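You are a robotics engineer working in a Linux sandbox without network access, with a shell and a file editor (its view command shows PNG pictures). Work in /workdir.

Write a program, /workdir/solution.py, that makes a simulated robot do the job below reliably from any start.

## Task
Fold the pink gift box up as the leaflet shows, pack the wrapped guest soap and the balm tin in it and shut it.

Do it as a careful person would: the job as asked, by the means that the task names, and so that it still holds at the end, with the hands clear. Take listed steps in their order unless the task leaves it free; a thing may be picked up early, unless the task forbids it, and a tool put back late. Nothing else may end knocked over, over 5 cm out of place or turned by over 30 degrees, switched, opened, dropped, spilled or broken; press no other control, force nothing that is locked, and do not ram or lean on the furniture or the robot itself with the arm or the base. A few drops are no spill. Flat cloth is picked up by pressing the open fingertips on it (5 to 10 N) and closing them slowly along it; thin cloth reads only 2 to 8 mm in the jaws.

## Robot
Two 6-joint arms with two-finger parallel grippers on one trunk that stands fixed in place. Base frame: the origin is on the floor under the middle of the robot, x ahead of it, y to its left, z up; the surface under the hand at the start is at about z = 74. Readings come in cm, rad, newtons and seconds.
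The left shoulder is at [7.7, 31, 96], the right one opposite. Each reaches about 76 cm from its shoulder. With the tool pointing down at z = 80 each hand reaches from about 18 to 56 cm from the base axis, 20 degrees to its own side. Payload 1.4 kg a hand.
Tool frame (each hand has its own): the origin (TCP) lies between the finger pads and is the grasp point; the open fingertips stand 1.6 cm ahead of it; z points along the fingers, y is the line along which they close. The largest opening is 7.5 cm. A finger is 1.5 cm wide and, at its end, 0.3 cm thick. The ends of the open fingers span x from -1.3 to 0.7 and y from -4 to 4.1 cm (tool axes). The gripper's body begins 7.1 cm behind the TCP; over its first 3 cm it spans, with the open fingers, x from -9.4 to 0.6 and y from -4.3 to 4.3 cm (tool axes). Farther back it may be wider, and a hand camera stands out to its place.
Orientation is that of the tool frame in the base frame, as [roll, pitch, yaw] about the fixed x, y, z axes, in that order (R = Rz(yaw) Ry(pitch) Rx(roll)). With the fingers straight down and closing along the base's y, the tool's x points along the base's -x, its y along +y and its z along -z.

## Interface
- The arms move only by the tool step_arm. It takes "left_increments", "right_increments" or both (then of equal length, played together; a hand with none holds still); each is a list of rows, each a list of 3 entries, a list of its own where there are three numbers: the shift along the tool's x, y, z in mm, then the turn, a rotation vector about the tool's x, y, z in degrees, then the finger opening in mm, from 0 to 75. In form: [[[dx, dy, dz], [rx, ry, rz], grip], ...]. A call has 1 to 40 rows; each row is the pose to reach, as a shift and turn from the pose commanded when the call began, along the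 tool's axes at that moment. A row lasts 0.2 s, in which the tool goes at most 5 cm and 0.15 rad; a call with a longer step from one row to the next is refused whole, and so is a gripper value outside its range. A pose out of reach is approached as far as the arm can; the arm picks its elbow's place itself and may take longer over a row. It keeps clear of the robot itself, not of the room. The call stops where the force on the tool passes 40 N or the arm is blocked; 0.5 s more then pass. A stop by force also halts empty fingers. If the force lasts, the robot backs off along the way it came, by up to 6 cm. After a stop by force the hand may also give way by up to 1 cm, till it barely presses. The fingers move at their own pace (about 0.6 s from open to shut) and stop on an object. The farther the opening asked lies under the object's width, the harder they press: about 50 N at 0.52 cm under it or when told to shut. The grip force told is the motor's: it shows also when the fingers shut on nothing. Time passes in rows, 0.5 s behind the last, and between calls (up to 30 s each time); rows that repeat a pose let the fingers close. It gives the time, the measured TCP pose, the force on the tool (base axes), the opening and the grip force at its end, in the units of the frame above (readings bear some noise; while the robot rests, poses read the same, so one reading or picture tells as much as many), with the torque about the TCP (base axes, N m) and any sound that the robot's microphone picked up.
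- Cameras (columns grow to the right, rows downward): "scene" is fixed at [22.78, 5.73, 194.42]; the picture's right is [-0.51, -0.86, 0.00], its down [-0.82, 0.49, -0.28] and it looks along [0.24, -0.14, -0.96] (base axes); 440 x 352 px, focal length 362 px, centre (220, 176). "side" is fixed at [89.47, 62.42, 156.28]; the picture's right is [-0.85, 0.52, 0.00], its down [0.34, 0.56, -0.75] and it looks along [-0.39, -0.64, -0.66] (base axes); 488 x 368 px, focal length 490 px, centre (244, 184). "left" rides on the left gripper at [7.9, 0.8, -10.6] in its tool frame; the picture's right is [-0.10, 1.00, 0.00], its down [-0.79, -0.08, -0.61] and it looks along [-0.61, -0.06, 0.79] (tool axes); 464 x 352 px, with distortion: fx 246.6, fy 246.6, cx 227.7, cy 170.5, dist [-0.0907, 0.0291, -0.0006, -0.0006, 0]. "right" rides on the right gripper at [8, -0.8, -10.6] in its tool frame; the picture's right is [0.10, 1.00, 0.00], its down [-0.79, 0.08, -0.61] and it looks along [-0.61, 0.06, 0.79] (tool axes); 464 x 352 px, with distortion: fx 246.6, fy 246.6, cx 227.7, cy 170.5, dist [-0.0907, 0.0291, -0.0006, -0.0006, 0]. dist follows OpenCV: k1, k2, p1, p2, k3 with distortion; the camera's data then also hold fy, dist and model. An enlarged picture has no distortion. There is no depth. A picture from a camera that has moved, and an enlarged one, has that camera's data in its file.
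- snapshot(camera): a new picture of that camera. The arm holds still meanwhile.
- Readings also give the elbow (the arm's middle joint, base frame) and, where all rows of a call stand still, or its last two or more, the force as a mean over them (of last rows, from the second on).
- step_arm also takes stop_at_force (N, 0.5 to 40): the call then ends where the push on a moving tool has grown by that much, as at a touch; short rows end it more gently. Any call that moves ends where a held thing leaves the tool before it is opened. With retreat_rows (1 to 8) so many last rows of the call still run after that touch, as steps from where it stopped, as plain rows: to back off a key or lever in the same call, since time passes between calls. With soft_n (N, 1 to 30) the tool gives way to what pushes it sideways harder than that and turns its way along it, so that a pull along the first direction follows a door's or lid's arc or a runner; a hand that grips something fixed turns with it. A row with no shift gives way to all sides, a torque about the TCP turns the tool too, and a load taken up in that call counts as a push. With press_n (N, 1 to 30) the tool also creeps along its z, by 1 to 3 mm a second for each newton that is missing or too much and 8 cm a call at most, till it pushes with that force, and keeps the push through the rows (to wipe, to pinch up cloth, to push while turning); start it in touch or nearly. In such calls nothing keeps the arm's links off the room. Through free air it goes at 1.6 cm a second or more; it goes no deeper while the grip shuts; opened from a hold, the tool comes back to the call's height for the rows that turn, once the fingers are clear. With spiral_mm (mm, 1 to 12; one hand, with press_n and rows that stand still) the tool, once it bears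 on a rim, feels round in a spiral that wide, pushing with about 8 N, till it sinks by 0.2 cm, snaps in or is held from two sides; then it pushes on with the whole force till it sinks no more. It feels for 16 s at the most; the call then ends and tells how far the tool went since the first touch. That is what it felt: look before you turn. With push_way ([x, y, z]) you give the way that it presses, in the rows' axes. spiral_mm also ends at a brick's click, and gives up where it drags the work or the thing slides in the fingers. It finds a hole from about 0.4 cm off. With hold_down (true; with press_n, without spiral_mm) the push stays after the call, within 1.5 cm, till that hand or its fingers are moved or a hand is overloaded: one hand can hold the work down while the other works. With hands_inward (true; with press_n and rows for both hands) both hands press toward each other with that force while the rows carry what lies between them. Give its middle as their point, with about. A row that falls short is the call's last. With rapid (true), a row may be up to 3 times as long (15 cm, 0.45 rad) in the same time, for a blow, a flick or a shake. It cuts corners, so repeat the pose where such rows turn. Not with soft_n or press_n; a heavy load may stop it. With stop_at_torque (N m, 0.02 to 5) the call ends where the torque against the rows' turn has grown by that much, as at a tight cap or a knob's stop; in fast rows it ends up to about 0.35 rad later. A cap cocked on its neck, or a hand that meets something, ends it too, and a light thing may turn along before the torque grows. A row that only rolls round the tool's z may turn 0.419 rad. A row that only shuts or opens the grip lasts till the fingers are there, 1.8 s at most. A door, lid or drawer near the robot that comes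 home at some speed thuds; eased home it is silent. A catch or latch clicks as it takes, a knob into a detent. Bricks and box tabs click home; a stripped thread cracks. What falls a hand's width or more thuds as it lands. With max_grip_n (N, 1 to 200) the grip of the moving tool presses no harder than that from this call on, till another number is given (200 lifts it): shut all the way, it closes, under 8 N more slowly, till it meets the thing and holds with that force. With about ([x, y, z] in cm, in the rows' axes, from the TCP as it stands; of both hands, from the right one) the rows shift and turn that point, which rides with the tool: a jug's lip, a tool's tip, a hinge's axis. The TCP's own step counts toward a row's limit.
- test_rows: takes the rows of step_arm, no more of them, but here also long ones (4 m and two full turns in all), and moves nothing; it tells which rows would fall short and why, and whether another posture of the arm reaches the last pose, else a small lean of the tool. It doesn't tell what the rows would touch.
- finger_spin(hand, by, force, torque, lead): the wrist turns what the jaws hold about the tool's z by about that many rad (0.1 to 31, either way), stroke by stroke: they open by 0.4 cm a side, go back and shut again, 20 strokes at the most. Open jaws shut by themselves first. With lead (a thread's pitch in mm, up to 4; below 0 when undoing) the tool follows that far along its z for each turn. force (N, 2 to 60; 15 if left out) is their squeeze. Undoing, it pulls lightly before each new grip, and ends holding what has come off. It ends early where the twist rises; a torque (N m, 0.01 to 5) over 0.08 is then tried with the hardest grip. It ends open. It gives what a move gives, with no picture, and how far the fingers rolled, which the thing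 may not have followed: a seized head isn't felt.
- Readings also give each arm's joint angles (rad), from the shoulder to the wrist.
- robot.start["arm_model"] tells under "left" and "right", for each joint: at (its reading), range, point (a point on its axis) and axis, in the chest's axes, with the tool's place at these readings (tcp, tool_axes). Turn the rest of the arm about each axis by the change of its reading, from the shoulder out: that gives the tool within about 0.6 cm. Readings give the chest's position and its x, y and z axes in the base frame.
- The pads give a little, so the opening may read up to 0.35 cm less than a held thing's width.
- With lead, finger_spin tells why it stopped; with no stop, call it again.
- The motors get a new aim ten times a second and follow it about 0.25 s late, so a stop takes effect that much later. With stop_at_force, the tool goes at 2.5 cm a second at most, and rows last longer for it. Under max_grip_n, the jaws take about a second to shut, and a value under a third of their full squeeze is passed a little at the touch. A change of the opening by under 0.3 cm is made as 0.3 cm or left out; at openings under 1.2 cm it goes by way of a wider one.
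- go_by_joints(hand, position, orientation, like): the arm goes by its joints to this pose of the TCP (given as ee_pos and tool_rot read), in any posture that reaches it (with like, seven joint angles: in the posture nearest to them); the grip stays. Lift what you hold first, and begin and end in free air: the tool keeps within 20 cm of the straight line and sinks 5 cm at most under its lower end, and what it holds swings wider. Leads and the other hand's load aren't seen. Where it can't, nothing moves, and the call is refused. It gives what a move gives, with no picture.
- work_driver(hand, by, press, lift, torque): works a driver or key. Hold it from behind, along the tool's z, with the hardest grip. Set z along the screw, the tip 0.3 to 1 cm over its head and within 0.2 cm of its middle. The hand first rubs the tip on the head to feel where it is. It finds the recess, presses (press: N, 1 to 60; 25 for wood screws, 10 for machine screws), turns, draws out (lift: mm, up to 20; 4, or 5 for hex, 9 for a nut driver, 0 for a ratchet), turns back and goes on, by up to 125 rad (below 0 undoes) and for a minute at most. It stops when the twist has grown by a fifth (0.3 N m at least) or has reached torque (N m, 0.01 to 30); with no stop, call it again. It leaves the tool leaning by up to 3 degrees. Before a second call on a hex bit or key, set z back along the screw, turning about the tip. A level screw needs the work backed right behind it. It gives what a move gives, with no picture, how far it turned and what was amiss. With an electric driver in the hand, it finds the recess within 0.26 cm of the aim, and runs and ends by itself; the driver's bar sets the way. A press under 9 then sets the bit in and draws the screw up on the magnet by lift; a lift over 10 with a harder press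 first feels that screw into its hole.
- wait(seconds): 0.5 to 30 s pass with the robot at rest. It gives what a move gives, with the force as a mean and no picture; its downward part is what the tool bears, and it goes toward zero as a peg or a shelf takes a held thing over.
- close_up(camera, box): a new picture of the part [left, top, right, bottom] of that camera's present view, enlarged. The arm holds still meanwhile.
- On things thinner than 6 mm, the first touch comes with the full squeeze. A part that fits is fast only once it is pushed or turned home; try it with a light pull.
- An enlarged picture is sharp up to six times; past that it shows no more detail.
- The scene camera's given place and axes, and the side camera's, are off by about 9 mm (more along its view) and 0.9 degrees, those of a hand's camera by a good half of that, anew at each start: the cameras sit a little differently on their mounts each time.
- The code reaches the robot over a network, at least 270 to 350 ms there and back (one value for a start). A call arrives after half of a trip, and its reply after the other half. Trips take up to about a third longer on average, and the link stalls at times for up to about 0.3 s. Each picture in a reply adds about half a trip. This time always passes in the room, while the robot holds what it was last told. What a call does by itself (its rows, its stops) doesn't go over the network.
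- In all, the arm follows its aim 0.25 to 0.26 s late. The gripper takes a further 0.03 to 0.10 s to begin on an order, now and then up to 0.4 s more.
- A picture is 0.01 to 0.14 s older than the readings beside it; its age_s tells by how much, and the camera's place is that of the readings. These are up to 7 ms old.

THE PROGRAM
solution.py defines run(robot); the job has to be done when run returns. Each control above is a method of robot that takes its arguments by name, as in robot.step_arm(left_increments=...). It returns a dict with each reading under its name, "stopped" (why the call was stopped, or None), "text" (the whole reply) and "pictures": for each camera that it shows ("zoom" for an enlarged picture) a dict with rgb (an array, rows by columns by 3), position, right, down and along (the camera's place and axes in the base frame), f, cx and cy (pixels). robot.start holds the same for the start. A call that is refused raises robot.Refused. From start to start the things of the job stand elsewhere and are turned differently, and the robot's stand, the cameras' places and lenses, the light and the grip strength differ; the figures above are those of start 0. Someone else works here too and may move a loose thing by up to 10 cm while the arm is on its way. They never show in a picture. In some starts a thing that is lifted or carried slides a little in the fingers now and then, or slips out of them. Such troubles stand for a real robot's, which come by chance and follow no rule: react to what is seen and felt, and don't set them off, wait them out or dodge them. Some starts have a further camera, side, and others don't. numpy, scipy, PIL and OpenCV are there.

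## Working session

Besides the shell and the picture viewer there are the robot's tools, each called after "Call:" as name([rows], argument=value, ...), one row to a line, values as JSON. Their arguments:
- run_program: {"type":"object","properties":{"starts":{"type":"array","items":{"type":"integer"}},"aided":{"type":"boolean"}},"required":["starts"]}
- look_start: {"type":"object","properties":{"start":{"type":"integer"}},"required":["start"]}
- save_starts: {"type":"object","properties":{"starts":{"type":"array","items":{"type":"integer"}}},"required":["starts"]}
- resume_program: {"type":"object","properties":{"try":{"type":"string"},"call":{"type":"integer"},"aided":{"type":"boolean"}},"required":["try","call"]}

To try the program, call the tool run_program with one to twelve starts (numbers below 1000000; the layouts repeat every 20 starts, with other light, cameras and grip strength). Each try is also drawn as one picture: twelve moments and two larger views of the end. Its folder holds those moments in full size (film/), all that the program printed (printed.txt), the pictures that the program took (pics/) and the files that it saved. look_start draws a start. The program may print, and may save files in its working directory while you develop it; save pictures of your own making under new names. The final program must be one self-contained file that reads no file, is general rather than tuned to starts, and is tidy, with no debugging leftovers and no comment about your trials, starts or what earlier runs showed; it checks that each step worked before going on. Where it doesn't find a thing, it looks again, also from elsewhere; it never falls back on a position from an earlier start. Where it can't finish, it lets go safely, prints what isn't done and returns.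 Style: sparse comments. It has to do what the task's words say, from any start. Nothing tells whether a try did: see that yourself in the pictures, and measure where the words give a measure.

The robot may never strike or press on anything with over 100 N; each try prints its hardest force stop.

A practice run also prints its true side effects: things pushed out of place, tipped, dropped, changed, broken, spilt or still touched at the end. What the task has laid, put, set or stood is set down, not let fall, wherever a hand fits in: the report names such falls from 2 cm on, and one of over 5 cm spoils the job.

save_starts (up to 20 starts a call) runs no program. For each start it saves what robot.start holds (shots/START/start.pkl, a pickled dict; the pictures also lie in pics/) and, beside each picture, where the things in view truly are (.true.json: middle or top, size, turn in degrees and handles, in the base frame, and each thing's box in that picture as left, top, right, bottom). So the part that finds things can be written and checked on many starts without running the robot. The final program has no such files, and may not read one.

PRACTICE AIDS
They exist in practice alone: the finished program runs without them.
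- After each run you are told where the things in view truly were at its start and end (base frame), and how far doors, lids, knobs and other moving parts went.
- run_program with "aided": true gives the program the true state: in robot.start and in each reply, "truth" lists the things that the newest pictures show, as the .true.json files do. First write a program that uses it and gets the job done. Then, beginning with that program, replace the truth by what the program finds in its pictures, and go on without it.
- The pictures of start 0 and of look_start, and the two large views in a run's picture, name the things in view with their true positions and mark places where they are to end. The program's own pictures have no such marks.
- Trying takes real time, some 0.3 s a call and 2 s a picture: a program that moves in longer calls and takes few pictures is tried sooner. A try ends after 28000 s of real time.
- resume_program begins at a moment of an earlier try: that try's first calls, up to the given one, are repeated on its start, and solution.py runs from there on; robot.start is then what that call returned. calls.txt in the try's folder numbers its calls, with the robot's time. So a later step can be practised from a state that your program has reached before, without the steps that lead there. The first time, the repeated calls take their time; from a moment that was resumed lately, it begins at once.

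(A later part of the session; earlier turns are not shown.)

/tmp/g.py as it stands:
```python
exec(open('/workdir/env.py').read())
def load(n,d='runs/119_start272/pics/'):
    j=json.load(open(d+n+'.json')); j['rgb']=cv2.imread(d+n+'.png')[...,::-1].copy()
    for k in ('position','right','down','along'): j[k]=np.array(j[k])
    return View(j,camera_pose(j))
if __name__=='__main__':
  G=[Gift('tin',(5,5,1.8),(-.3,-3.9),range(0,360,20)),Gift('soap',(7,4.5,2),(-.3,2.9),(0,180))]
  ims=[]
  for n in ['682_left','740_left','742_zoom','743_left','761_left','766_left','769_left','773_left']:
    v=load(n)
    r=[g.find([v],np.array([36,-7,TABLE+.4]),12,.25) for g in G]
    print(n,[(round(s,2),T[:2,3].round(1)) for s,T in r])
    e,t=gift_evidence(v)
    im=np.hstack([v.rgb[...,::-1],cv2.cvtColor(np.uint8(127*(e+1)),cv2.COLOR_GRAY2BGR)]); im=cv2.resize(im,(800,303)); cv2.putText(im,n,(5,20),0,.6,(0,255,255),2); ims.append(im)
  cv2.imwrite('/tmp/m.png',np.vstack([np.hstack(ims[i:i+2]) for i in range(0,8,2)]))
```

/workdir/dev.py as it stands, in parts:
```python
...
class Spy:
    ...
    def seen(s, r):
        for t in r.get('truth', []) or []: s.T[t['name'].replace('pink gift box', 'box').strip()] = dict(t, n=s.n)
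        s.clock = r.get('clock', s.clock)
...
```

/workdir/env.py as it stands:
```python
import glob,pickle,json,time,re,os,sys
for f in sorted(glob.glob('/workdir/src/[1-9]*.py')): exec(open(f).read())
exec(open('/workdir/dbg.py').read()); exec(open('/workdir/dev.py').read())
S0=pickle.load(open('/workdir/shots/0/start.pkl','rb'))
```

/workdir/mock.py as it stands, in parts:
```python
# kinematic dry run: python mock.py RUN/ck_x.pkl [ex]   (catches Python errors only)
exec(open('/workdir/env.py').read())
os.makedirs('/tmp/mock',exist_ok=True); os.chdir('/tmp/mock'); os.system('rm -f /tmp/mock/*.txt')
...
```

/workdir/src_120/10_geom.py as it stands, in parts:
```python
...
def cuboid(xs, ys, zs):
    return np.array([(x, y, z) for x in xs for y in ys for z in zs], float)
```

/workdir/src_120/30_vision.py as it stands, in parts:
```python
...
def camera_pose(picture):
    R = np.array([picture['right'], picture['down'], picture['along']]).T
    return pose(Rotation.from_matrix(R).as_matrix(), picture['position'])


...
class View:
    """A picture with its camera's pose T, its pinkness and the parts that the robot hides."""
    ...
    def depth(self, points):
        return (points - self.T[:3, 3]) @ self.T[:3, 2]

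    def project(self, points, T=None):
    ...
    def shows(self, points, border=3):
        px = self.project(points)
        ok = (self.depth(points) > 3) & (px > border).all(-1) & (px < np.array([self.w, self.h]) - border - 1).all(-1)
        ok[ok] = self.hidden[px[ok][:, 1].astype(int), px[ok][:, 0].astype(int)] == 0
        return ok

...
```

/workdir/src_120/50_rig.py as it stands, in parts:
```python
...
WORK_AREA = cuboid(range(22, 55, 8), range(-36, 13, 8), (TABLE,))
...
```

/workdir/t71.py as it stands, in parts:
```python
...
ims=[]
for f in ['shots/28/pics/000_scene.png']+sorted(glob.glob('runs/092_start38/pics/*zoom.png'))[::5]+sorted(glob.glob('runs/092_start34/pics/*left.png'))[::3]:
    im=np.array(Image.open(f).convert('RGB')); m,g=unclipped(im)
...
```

View /workdir/runs/120_start292/film.png

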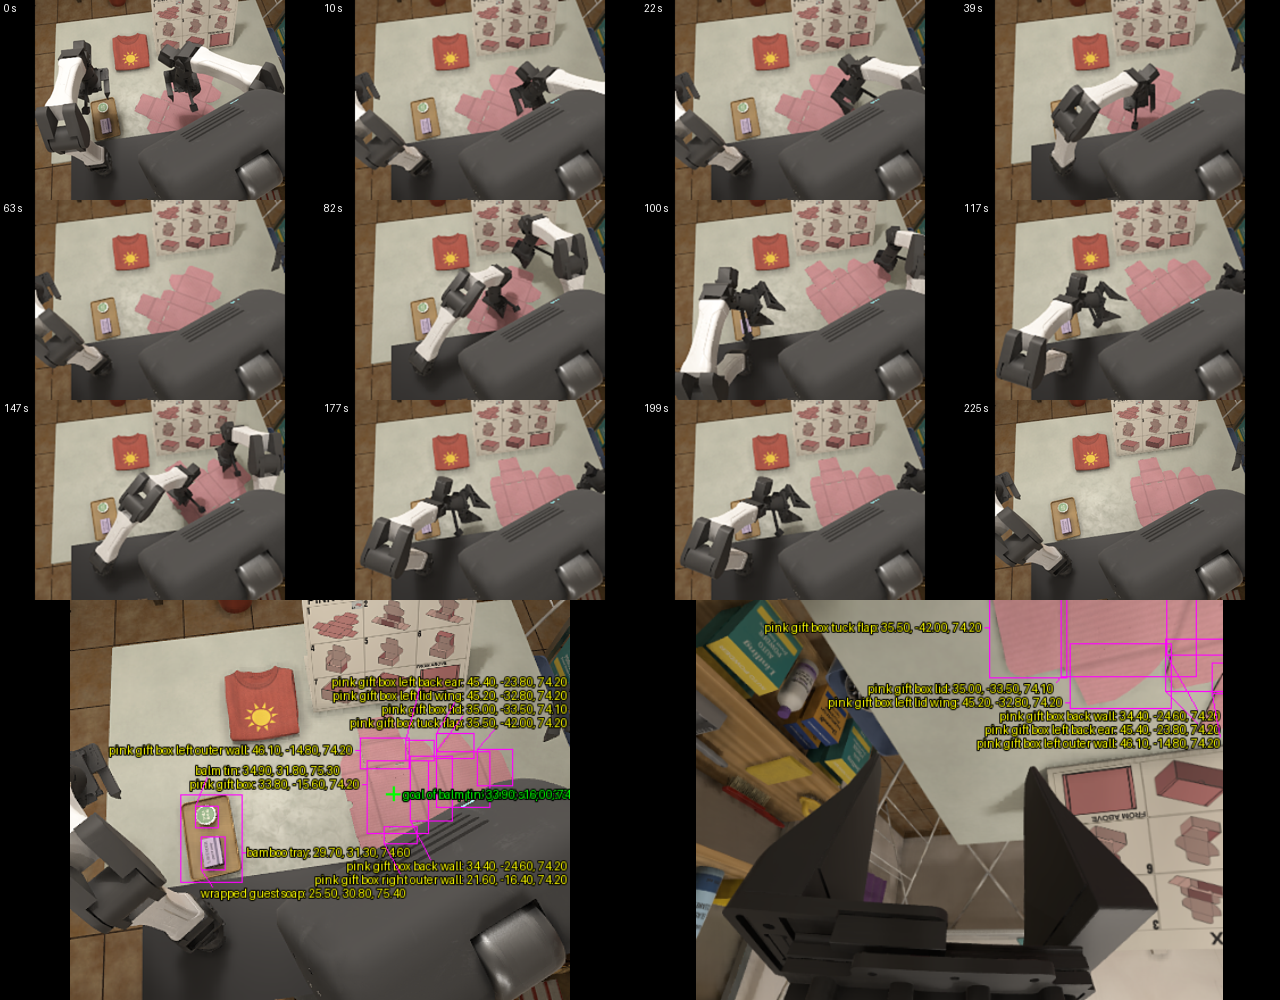

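View /workdir/runs/120_start269/film.png

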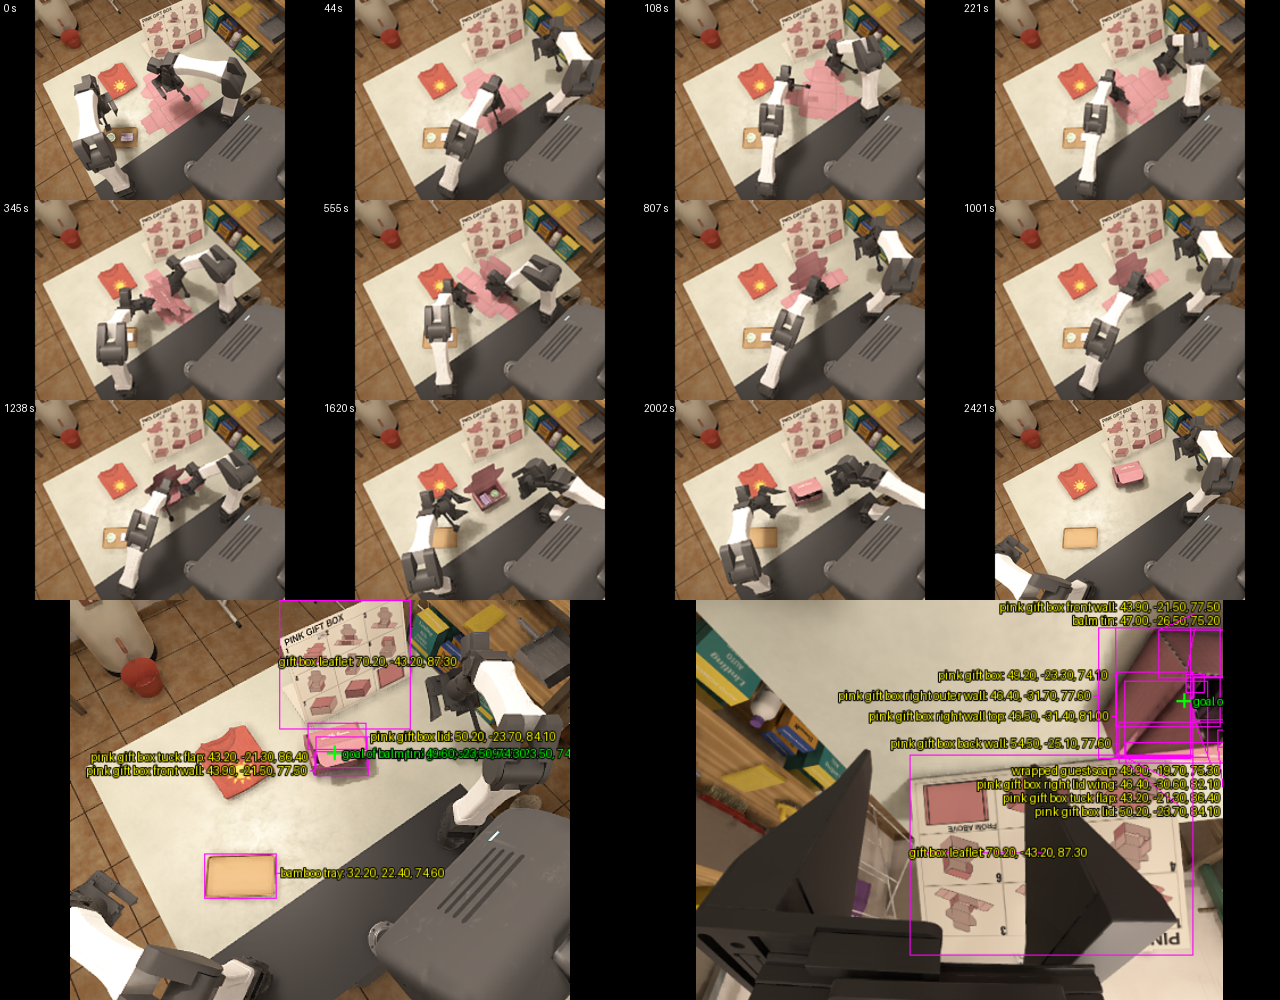

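```bash
cd /workdir && ls runs/120_start269/pics | grep png | sort -n | tail -62 | tr '\n' ' '; python - <<'E'
import cv2,numpy as np,os
d='runs/120_start269/pics/'
names=sorted([f[:-4] for f in os.listdir(d) if f.endswith('zoom.png')],key=lambda n:int(n.split('_')[0]))
names=[n for n in names if int(n.split('_')[0])>=949][:24]
ims=[]
for n in names:
    im=cv2.imread(d+n+'.png'); im=cv2.resize(im,(300,240)); cv2.putText(im,n,(5,20),0,.6,(0,255,255),2); ims.append(im)
ims+=[0*ims[0]]*(24-len(ims))
cv2.imwrite('/tmp/m.png',np.vstack([np.hstack(ims[i:i+6]) for i in range(0,24,6)]))
E
grep -n "^def rim_spots" -A6 src/60_moves.py; grep -n "^def hold_way" -A22 src/60_moves.py; grep -n "^def tuck_ways" -A14 src/60_moves.py;  grep -n "^def tuck_in_ways" -A12 src/60_moves.py; grep -n "^def wall_grips" -A14 src/60_moves.py; grep -n "^def off_wall" -A5 src/60_moves.py; grep -n "BEAM =" -B2 -A3 src/*.py
```

```text
909_right.png 910_left.png 913_zoom.png 920_zoom.png 923_zoom.png 924_right.png 925_left.png 928_zoom.png 930_zoom.png 944_zoom.png 949_zoom.png 950_right.png 951_left.png 955_zoom.png 957_zoom.png 975_zoom.png 981_zoom.png 982_right.png 983_left.png 988_zoom.png 990_zoom.png 1009_zoom.png 1014_zoom.png 1015_right.png 1016_left.png 1021_zoom.png 1023_zoom.png 1042_zoom.png 1048_zoom.png 1049_left.png 1050_right.png 1054_zoom.png 1056_zoom.png 1075_zoom.png 1079_zoom.png 1080_left.png 1081_right.png 1084_zoom.png 1091_zoom.png 1094_zoom.png 1095_right.png 1096_left.png 1101_zoom.png 1108_zoom.png 1111_zoom.png 1112_right.png 1113_left.png 1118_zoom.png 1126_zoom.png 1129_zoom.png 1130_right.png 1131_left.png 1134_zoom.png 1141_zoom.png 1144_zoom.png 1145_right.png 1146_left.png 1149_zoom.png 1156_zoom.png 1159_zoom.png 1160_right.png 1161_left.png 234:def rim_spots(k):
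235-    return cuboid((-2, 0, 2), (8.5 * k,), (7.1,))
236-
237-
238-def brush(state, v, facing, force=0.0, slope=0.0, off=0.0, yields=20):
239-    """Sets the side of the shut fingers against the tuck's edge; it faces, and pushes, so many degrees downward."""
240-    B = box_axes(state)[:3, :3]
141:def hold_way(states, spots, force):
142-    """Presses the box down at one of the spots; on top of a wall the hand leans away from the lid."""
143-    B, (_, v, height) = box_axes(states[0]), spots[0]
144-    poses = np.concatenate([any_turn(apply(B, spot)) for spot in spots])
145-    if height > 1:
146-        poses = poses[abs(np.sign(v) * poses[:, :3, 2] @ B[:3, 1] + 0.62) < 0.16]
147-        states = states + [{**state, 'wingL': 80, 'wingR': 80} for state in states if state['lid'] < 40]
148-    return Way(poses, states, 0, [(force * bearing(states[0], spots[0]), None)])
149-
150-
151-def floor_spots(us, vs):
152-    return cuboid(us, vs, (CARD,))
153-
154-
155-def drag_ways(states, uv, press=4.0):
156-    """Slides the flat blank through these places with a fingertip pressed on it."""
157-    points = [apply(box_axes(state), (*uv, CARD)) for state in states]
158-
159-    def way(i, rise=0.0, force=0 * UP):
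160-        poses = any_turn(points[i] + rise * UP)[STEEP]
161-        digging = np.maximum(0, poses[:, :2, 2] @ force[:2])
162-        return Way(poses, [states[i]], 0, [(force, None)], 12, digging + 0.2 * poses[:, 2, 2])
163-
262:def tuck_ways(state, v):
263-    """Brings the tuck down on the front wall, bends it over that wall and folds it on while the lid comes back up."""
264-    def way(lid, tuck, *push, **off):
265-        return brush({**state, 'lid': lid, 'tuck': tuck, 'wingL': 90, 'wingR': 90}, v, *push, **off)
266-
267-    lid, tuck = state['lid'], state['tuck']
268-    ways = [way(lid, tuck, 35, off=1.5), way(lid, tuck, 35)]
269-    ways += [way(a, tuck + 3, 35, 2.5, 125 - a) for a in (60, 75, 86) if a > lid + 5]
270-    ways += [way(88, 18, 35, 6.2, 48), way(87, 36, 30, 6, 25), way(84, 56, 20, 5.3, 5), way(78, 76, 12, 4.6, 2),
271-             way(66, 89, 10, 4.4, 6), way(54, 94, 10, 4.4, 10), way(45, 102, 12, 4.4, 14)]
272-    return ways + [way(45, 85, 15, 2.2, 15), way(47, 60, 20), way(47, 50, 20, off=1.5)]
273-
274-
275-def tuck_in_ways(state, v, tilt=28):
276-    """One finger folds the creased tuck under the lid; the other presses the lid down till the box is shut."""
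275:def tuck_in_ways(state, v, tilt=28):
276-    """One finger folds the creased tuck under the lid; the other presses the lid down till the box is shut."""
277-    level = box_axes(state)[:3, :3] @ rz(180)
278-    across = level @ ry(tilt) @ (-1, 0, 0)
279-
280-    def way(lid, tuck, push=0.0, press=0.0, grip=None, off=0.0, holding=True):
281-        folds = {**state, 'lid': lid, 'tuck': tuck, 'wingL': 90, 'wingR': 90}
282-        T, top = on_panel(folds, 'tuck', 27.3, v), on_panel(folds, 'lid', 20.3, v)
283-        low = apply(T, (0, 0, -0.15 - off)) if holding else apply(top, (0, 0, -0.1 - off)) - grip * across
284-        grip = grip or (top[:3, 3] - low) @ top[:3, 2] / (across @ top[:3, 2])
285-        poses = [pose(level @ ry(tilt) @ rx(lean) @ rz(90 * flip) @ DOWN, low + grip / 2 * across)
286-                 for flip in (-1, 1) for lean in range(-40, 41, 8)]
287-        return Way(poses, [folds], grip, [(push * T[:3, 2], low), (press * top[:3, 2], low + grip * across)], 12)
169:def wall_grips(state, v, depth=2.0):
170-    """Hand poses that pinch the front wall from above."""
171-    T = on_panel(state, 'front', -12.45 + depth, v) @ shift(z=CARD / 2)
172-    return np.array([T @ pose(ry(90) @ rz(90) @ ry(lean) @ rz(spin)) for lean in range(-45, 46, 15) for spin in (0, 180)])
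173-
174-
175-def off_wall(state):
176-    """The shift that draws the fingers up off the front wall."""
177-    return shift(*-3.6 * on_panel(state, 'front', 0, 0)[:3, 0])
178-
179-
180-def pinch_way(states, vs, force):
181-    """Holds the box down by its front wall and keeps that upright."""
182-    poses = np.concatenate([wall_grips({**states[0], 'front': UPRIGHT}, v, 2.5) for v in vs])
183-    return Way(poses, [{**state, 'front': UPRIGHT} for state in states], 2.5, [(-force * UP, None)])
175:def off_wall(state):
176-    """The shift that draws the fingers up off the front wall."""
177-    return shift(*-3.6 * on_panel(state, 'front', 0, 0)[:3, 0])
178-
179-
180-def pinch_way(states, vs, force):
src/40_arm.py-3-
src/40_arm.py-4-TIP = shift(z=1.6)
src/40_arm.py:5:BEAM = cuboid((-6, 16), (-43, 43), (82, 89.3))
src/40_arm.py-6-TRUNK = cuboid((-6, 16), (-43, 43), (70, 89.3))
src/40_arm.py-7-SHOULDER = cuboid((0, 12), (25, 35), (89, 103))
src/40_arm.py-8-MAST = cuboid((-6, 8), (-6, 6), (89, 170))
```

View /tmp/m.png

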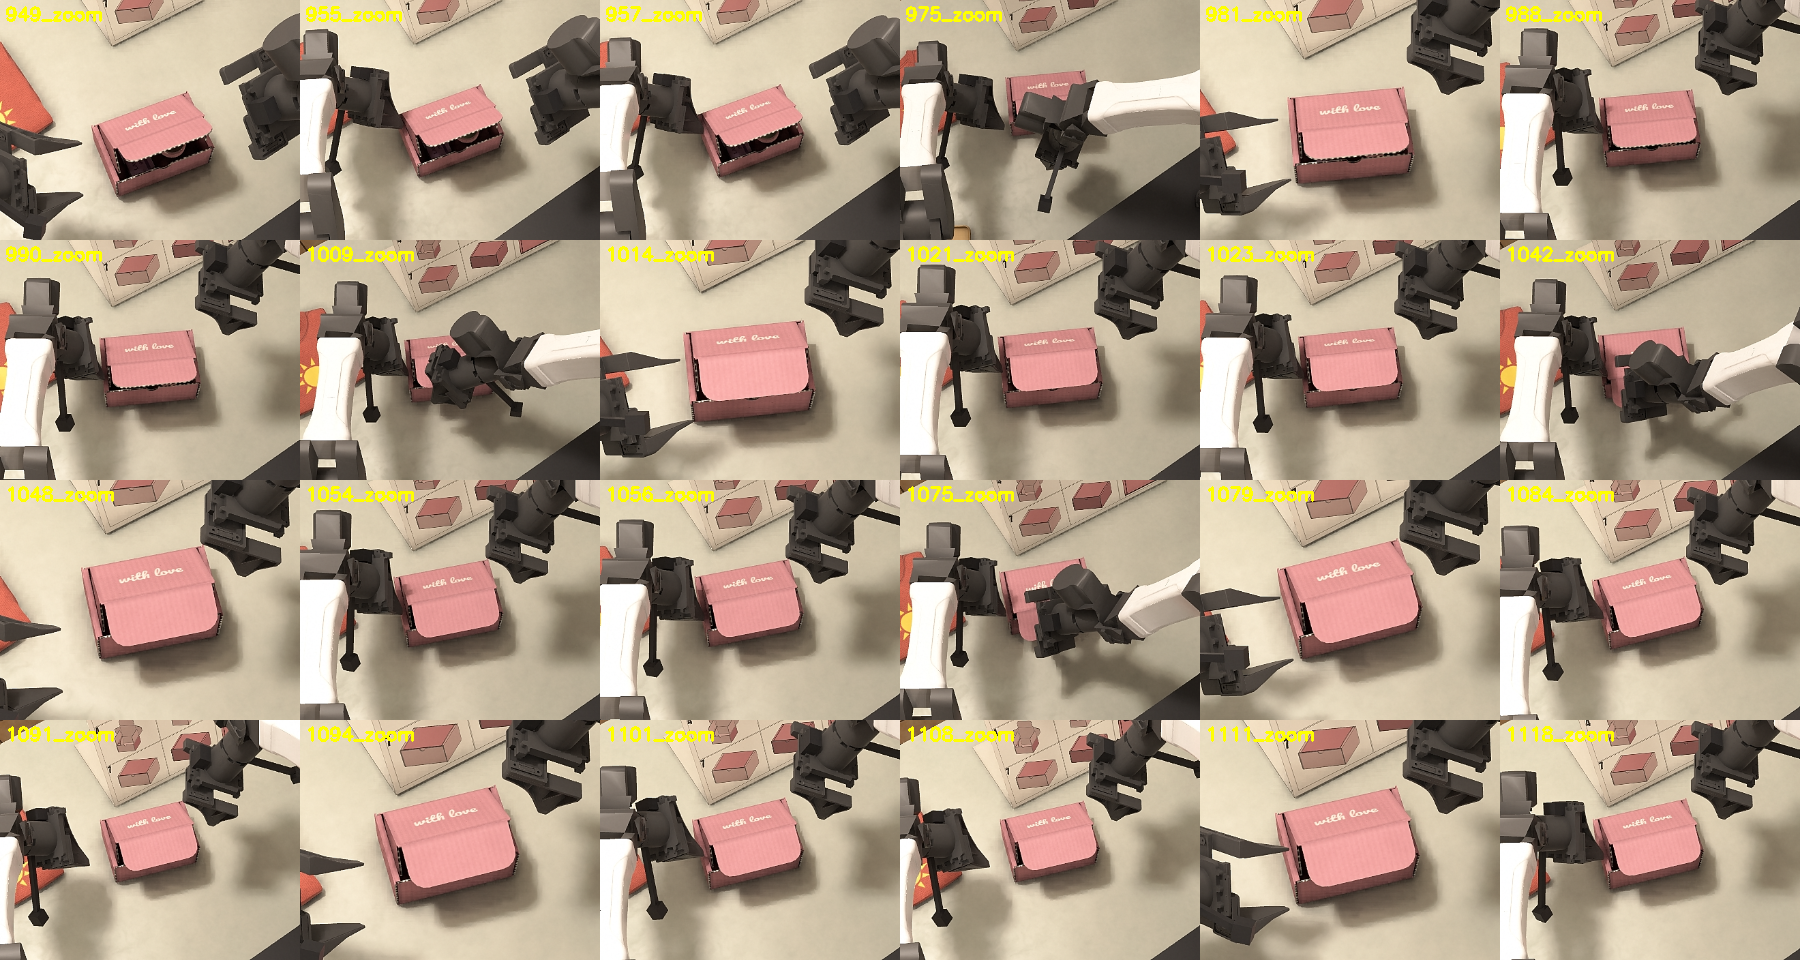

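```bash
cd /workdir && cat runs/120_start269/printed.txt; export OMP_NUM_THREADS=1 OPENBLAS_NUM_THREADS=1; cat > /tmp/c.py <<'E'
exec(open('/workdir/env.py').read())
g=cuboid(np.arange(-36,30,1.5),np.arange(-33,34,1.5),np.arange(90,192,2)); seen=np.zeros(len(g)); out=np.zeros(len(g)); n=0
for f in sorted(glob.glob('shots/*/start.pkl'))[:130]:
    S=pickle.load(open(f,'rb'))
    for c in ('scene','side'):
        if c not in S['pictures']: continue
        p=S['pictures'][c]; v=View(p,camera_pose(p)); ok=v.shows(g)&(v.depth(g)>10); px=v.project(g[ok]).astype(int)
        rgb=cv2.blur(p['rgb'],(3,3)).astype(float)[px[:,1],px[:,0]]; grey=(rgb.max(1)<150)&(rgb.max(1)-rgb.min(1)<0.25*rgb.max(1)+4)
        seen[ok]+=1; out[np.nonzero(ok)[0][~grey]]+=1
body=(seen>=6)&(out/np.maximum(seen,1)<0.12)
for z in range(90,192,6):
    b=g[body&(g[:,2]==z)]
    if len(b): print(z,len(b),b[:,:2].min(0),b[:,:2].max(0),'seen',int(np.median(seen[body&(g[:,2]==z)])))
for r in ('120_start292','120_start269'):
    for c in ('scene','side'):
        if os.path.exists(f'runs/{r}/pics/000_{c}.json'): print(r,c,json.load(open(f'runs/{r}/pics/000_{c}.json'))['position'])
d='runs/120_start269/pics/'; ims=[]
for n in ['913','928','930','955','957','988','990','1021','1023','1054','1056','1084','1101','1118','1134','1149']:
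    im=cv2.imread(d+n+'_zoom.png')[110:270,90:250]; im=cv2.resize(im,(400,400),interpolation=cv2.INTER_CUBIC); cv2.putText(im,n,(5,20),0,.6,(0,255,255),2); ims.append(im[50:350])
cv2.imwrite('/tmp/m.png',np.vstack([np.hstack(ims[i:i+4]) for i in range(0,16,4)]))
E
time python /tmp/c.py; grep -n "MAST\|TRUNK\|BEAM" src/*.py | cut -c1-170
```

```text
Trying again: a move was cut short
Trying again: the finger slid off the wall
Trying again: the finger slid off the wall
Trying again: the finger slid off the wall
Trying again: the finger slid off the wall
Trying again: a move was cut short
Not done: tuck in (tuck) did not work. Still to do: shutting the lid.
90 505 [ -6. -33.] [15. 33.] seen 241
96 211 [ -6.  -28.5] [13.5 33. ] seen 248
102 54 [-6.  -4.5] [12.  9.] seen 240
108 27 [-6.  -1.5] [12.  6.] seen 239
114 10 [-36.  -16.5] [-3.   1.5] seen 130
120 8 [-30.  -10.5] [-3.   1.5] seen 99
126 10 [-27.   -1.5] [-3.  13.5] seen 81
132 15 [-6.  -7.5] [-1.5  3. ] seen 65
138 29 [ -6. -12.] [-3.   4.5] seen 50
144 31 [-6. -9.] [0. 6.] seen 47
150 58 [-6. -9.] [3.  7.5] seen 39
156 56 [-4.5 -7.5] [3. 9.] seen 28
162 39 [-3. -3.] [ 4.5 30. ] seen 20
168 10 [ -1.5 -18. ] [ 1.5 10.5] seen 17
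174 2 [-1.5 -3. ] [-1.5  3. ] seen 8
120_start292 scene [-4.78, 8.63, 176.3]
120_start292 side [130.55, 42.36, 156.26]
120_start269 scene [4.61, 12.5, 180.54]
120_start269 side [5.78, -82.28, 154.06]
src/40_arm.py:5:BEAM = cuboid((-6, 16), (-43, 43), (82, 89.3))
src/40_arm.py:6:TRUNK = cuboid((-6, 16), (-43, 43), (70, 89.3))
src/40_arm.py:8:MAST = cuboid((-6, 8), (-6, 6), (89, 170))
src/50_rig.py:17:                   for block in (BEAM, SHOULDER, MAST)], 0)
src/50_rig.py:153:        view.hide(arm.hulls(own_view=True) + self.other(arm).hulls() + [BEAM])
src/50_rig.py:168:        view.hide(self.left.hulls() + self.right.hulls() + [BEAM], 2)
src/55_plan.py:36:    trunk = np.min([block_gap(mirrored, block) for block in (TRUNK, SHOULDER, MAST)], 0) - radii[:-4]
src/70_job.py:138:                       block_gap(points, BEAM).min(1) / 2, (1 - self.table.outside(TOP, floor).max(1)) / 3], 0)
real	0m5.120s
user	0m4.331s
sys	0m0.236s
```

View /tmp/m.png

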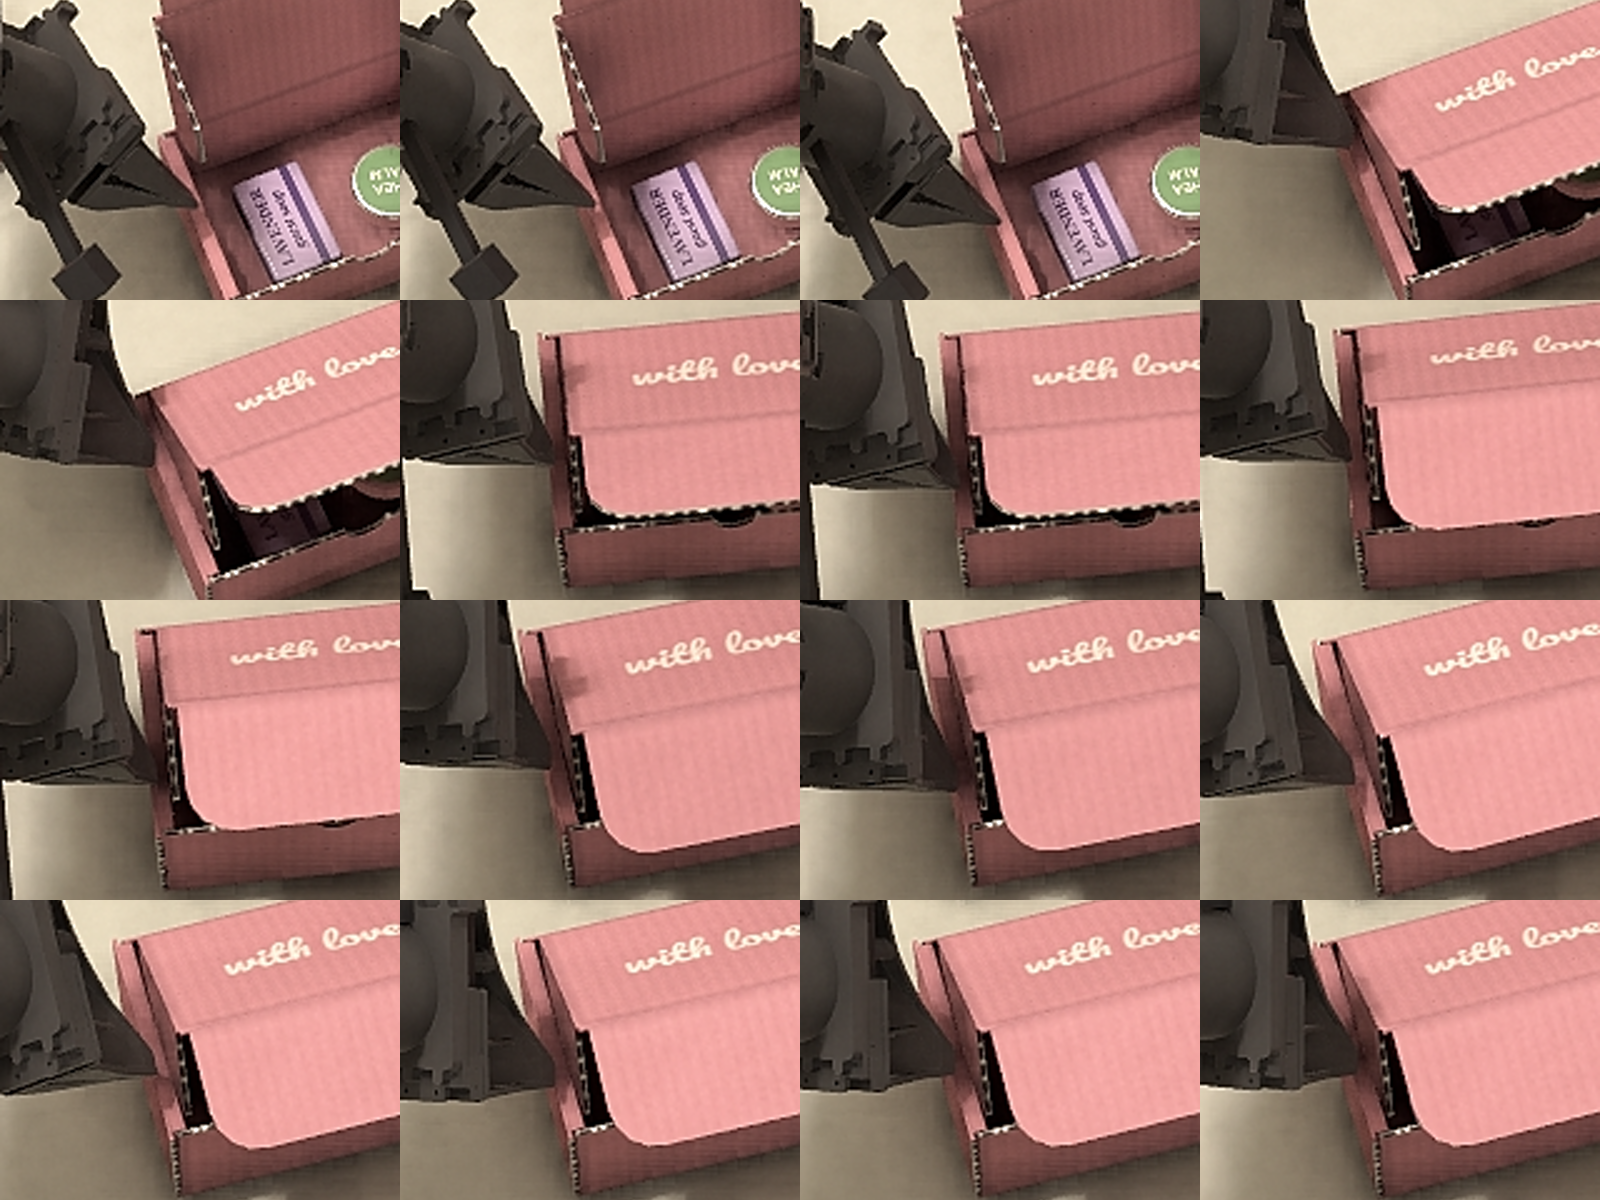

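```bash
cd /workdir && export OMP_NUM_THREADS=1 OPENBLAS_NUM_THREADS=1; cat > /tmp/h.py <<'E'
exec(open('/tmp/g.py').read().split("if __name__")[0])
from scipy.optimize import minimize
V=[load('050_scene','runs/120_start292/pics/'),load('000_scene','runs/120_start269/pics/')]
for f in sorted(glob.glob('shots/*/start.pkl')):
    p=pickle.load(open(f,'rb'))['pictures']['scene']; v=View(p,camera_pose(p))
    if v.shows(np.array([[2.,0,156],[4,7,156],[4,-7,156]]),12).any() and p['position'][2]>165: V.append(v)
print(len(V), np.array([v.T[:3,3] for v in V]).min(0))
V.sort(key=lambda v:v.T[0,3]); V=V[:12]
HEAD=cuboid((-7,float(sys.argv[1])),(-float(sys.argv[2]),float(sys.argv[2])),(float(sys.argv[3]),float(sys.argv[4])))
ims=[]
for v in V:
    im=v.rgb[...,::-1].copy(); P=HEAD[v.depth(HEAD)>1.5]
    cv2.polylines(im,[cv2.convexHull(np.int32(v.project(P).clip(-5000,5000)))],True,(0,255,0),1)
    cv2.polylines(im,[cv2.convexHull(np.int32(v.project(WORK_AREA)))],True,(255,0,0),1)
    cv2.putText(im,str(v.T[:3,3].round(0)),(5,20),0,.6,(0,255,255),2); ims.append(cv2.resize(im,(400,320)))
ims+=[0*ims[0]]*(12-len(ims))
cv2.imwrite('/tmp/m.png',np.vstack([np.hstack(ims[i:i+4]) for i in range(0,12,4)]))
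E
python /tmp/h.py 5 9.5 148 158; sed -n 236,296p src/30_vision.py
```

```text
51 [-11.61 -14.52 175.47]
class Table:
    """The table top and what stands on it besides the box. The tray and cloth lie low; anything pale may be tall."""

    def __init__(self, views, blank):
        self.grid = grid = TableMap(0.5)
        seen, colour = np.zeros(grid.points.shape[:2], bool), np.zeros(grid.points.shape, np.float32)
        for view in views:
            shown = view.shows(grid.points)
            colour[shown] = shades(grid.draw(view, cv2.GaussianBlur(view.rgb, (0, 0), 0.7)))[shown]
            seen |= shown
        card = np.zeros(seen.shape, np.uint8)
        for corners in panel_corners(blank):
            cv2.fillPoly(card, [np.int32(np.round(grid.pixels(corners)))], 1)
        card, ring = (cv2.dilate(card, disc(radius)) > 0 for radius in (3, 24))
        seen &= ~card
        ring &= seen
        self.white = np.median(colour[ring & (colour[..., 0] >= np.median(colour[ring, 0]))], 0)
        light, red, blue = np.moveaxis(colour - self.white, -1, 0)
        rough = cv2.morphologyEx(light, cv2.MORPH_GRADIENT, disc(1))
        bare = seen & (light > -1) & (abs(red) < 0.06 - 0.06 * light) & (abs(blue) < 0.08 - 0.2 * light) & (rough < 0.15)
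        bare |= seen & (colour[..., 0] > np.log(256)) & (abs(blue) < 0.25) & (rough < 0.15)
        bare = cv2.morphologyEx(np.uint8(bare), cv2.MORPH_OPEN, disc(3)) > 0
        bare = np.any([blob for blob in blobs(bare, 100) if (blob & ring).any() and np.median(light[blob]) > -0.5], 0)
        top = filled_hull(bare | (norm(grid.points - box_axes(blank)[:3, 3], axis=-1) < 11))
        things = cv2.morphologyEx(np.uint8(seen & ~bare) & cv2.erode(top, disc(3)), cv2.MORPH_OPEN, disc(3))
        wood = cv2.morphologyEx(np.uint8((red > 0.1) & (blue < -0.15 + 0.1 * light)) & things, cv2.MORPH_OPEN, disc(1))
        cloth = cv2.morphologyEx(np.uint8(red > 0.45) & things, cv2.MORPH_OPEN, disc(3))
        low, tall, cloths = np.zeros((3, *top.shape), np.uint8)
        trays = blobs(cv2.morphologyEx(wood & (1 - cv2.dilate(cloth, disc(4))), cv2.MORPH_CLOSE, disc(3)), 150)
        self.trays = [grid.points[filled_hull(blob) > 0].mean(0) for blob in trays]
        for blob in blobs(cloth, 500):
            cloths |= filled_oblong(blob)
        for blob in trays + blobs(cloth, 500):
            low |= filled_oblong(blob)
        for blob in blobs(cv2.morphologyEx(things & (1 - cv2.dilate(low, disc(4))), cv2.MORPH_OPEN, disc(3)), 120):
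            if grid.points[blob][:, 0].mean() > blank['x'] + 20:
                tall |= cv2.dilate(filled_hull(blob), disc(1))
        self.maps = [grid.cell * (cv2.distanceTransform(1 - mask, cv2.DIST_L2, 5) - cv2.distanceTransform(mask, cv2.DIST_L2, 5))
                     for mask in (top, low, tall, cloths)]

    def outside(self, which, points):
        """How far points lie outside the table top, the low things, the tall ones or the cloth."""
        col, row = np.moveaxis(np.int32(np.clip(self.grid.pixels(points) + 0.5, 0, 1e4)), -1, 0)
        field = self.maps[which]
        return field[row.clip(0, field.shape[0] - 1), col.clip(0, field.shape[1] - 1)]

    def covers(self, view):
        """The pixels of a view that look at the things on the table."""
        px = cuboid(range(2, view.h, 4), range(2, view.w, 4), (0,))[:, 1::-1]
        points = view.on_plane(px, TABLE + 1)
        near = np.minimum(self.outside(LOW, points), self.outside(TALL, points)) < 1.5
        return cv2.resize(np.uint8(near).reshape(-1, len(range(2, view.w, 4))), (view.w, view.h)) > 0

    def gap(self, points, slack=0.0):
        """The room between points and the things on the table; the low ones count as smaller by the slack."""
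        height, beside = points[..., 2] - TABLE, self.outside(LOW, points) + slack
        low = np.where(height < 2.4, beside, np.hypot(np.maximum(beside, 0), height - 2.4))
        return np.minimum(low, 0.93 * self.outside(TALL, points) + 0.37 * height)
```

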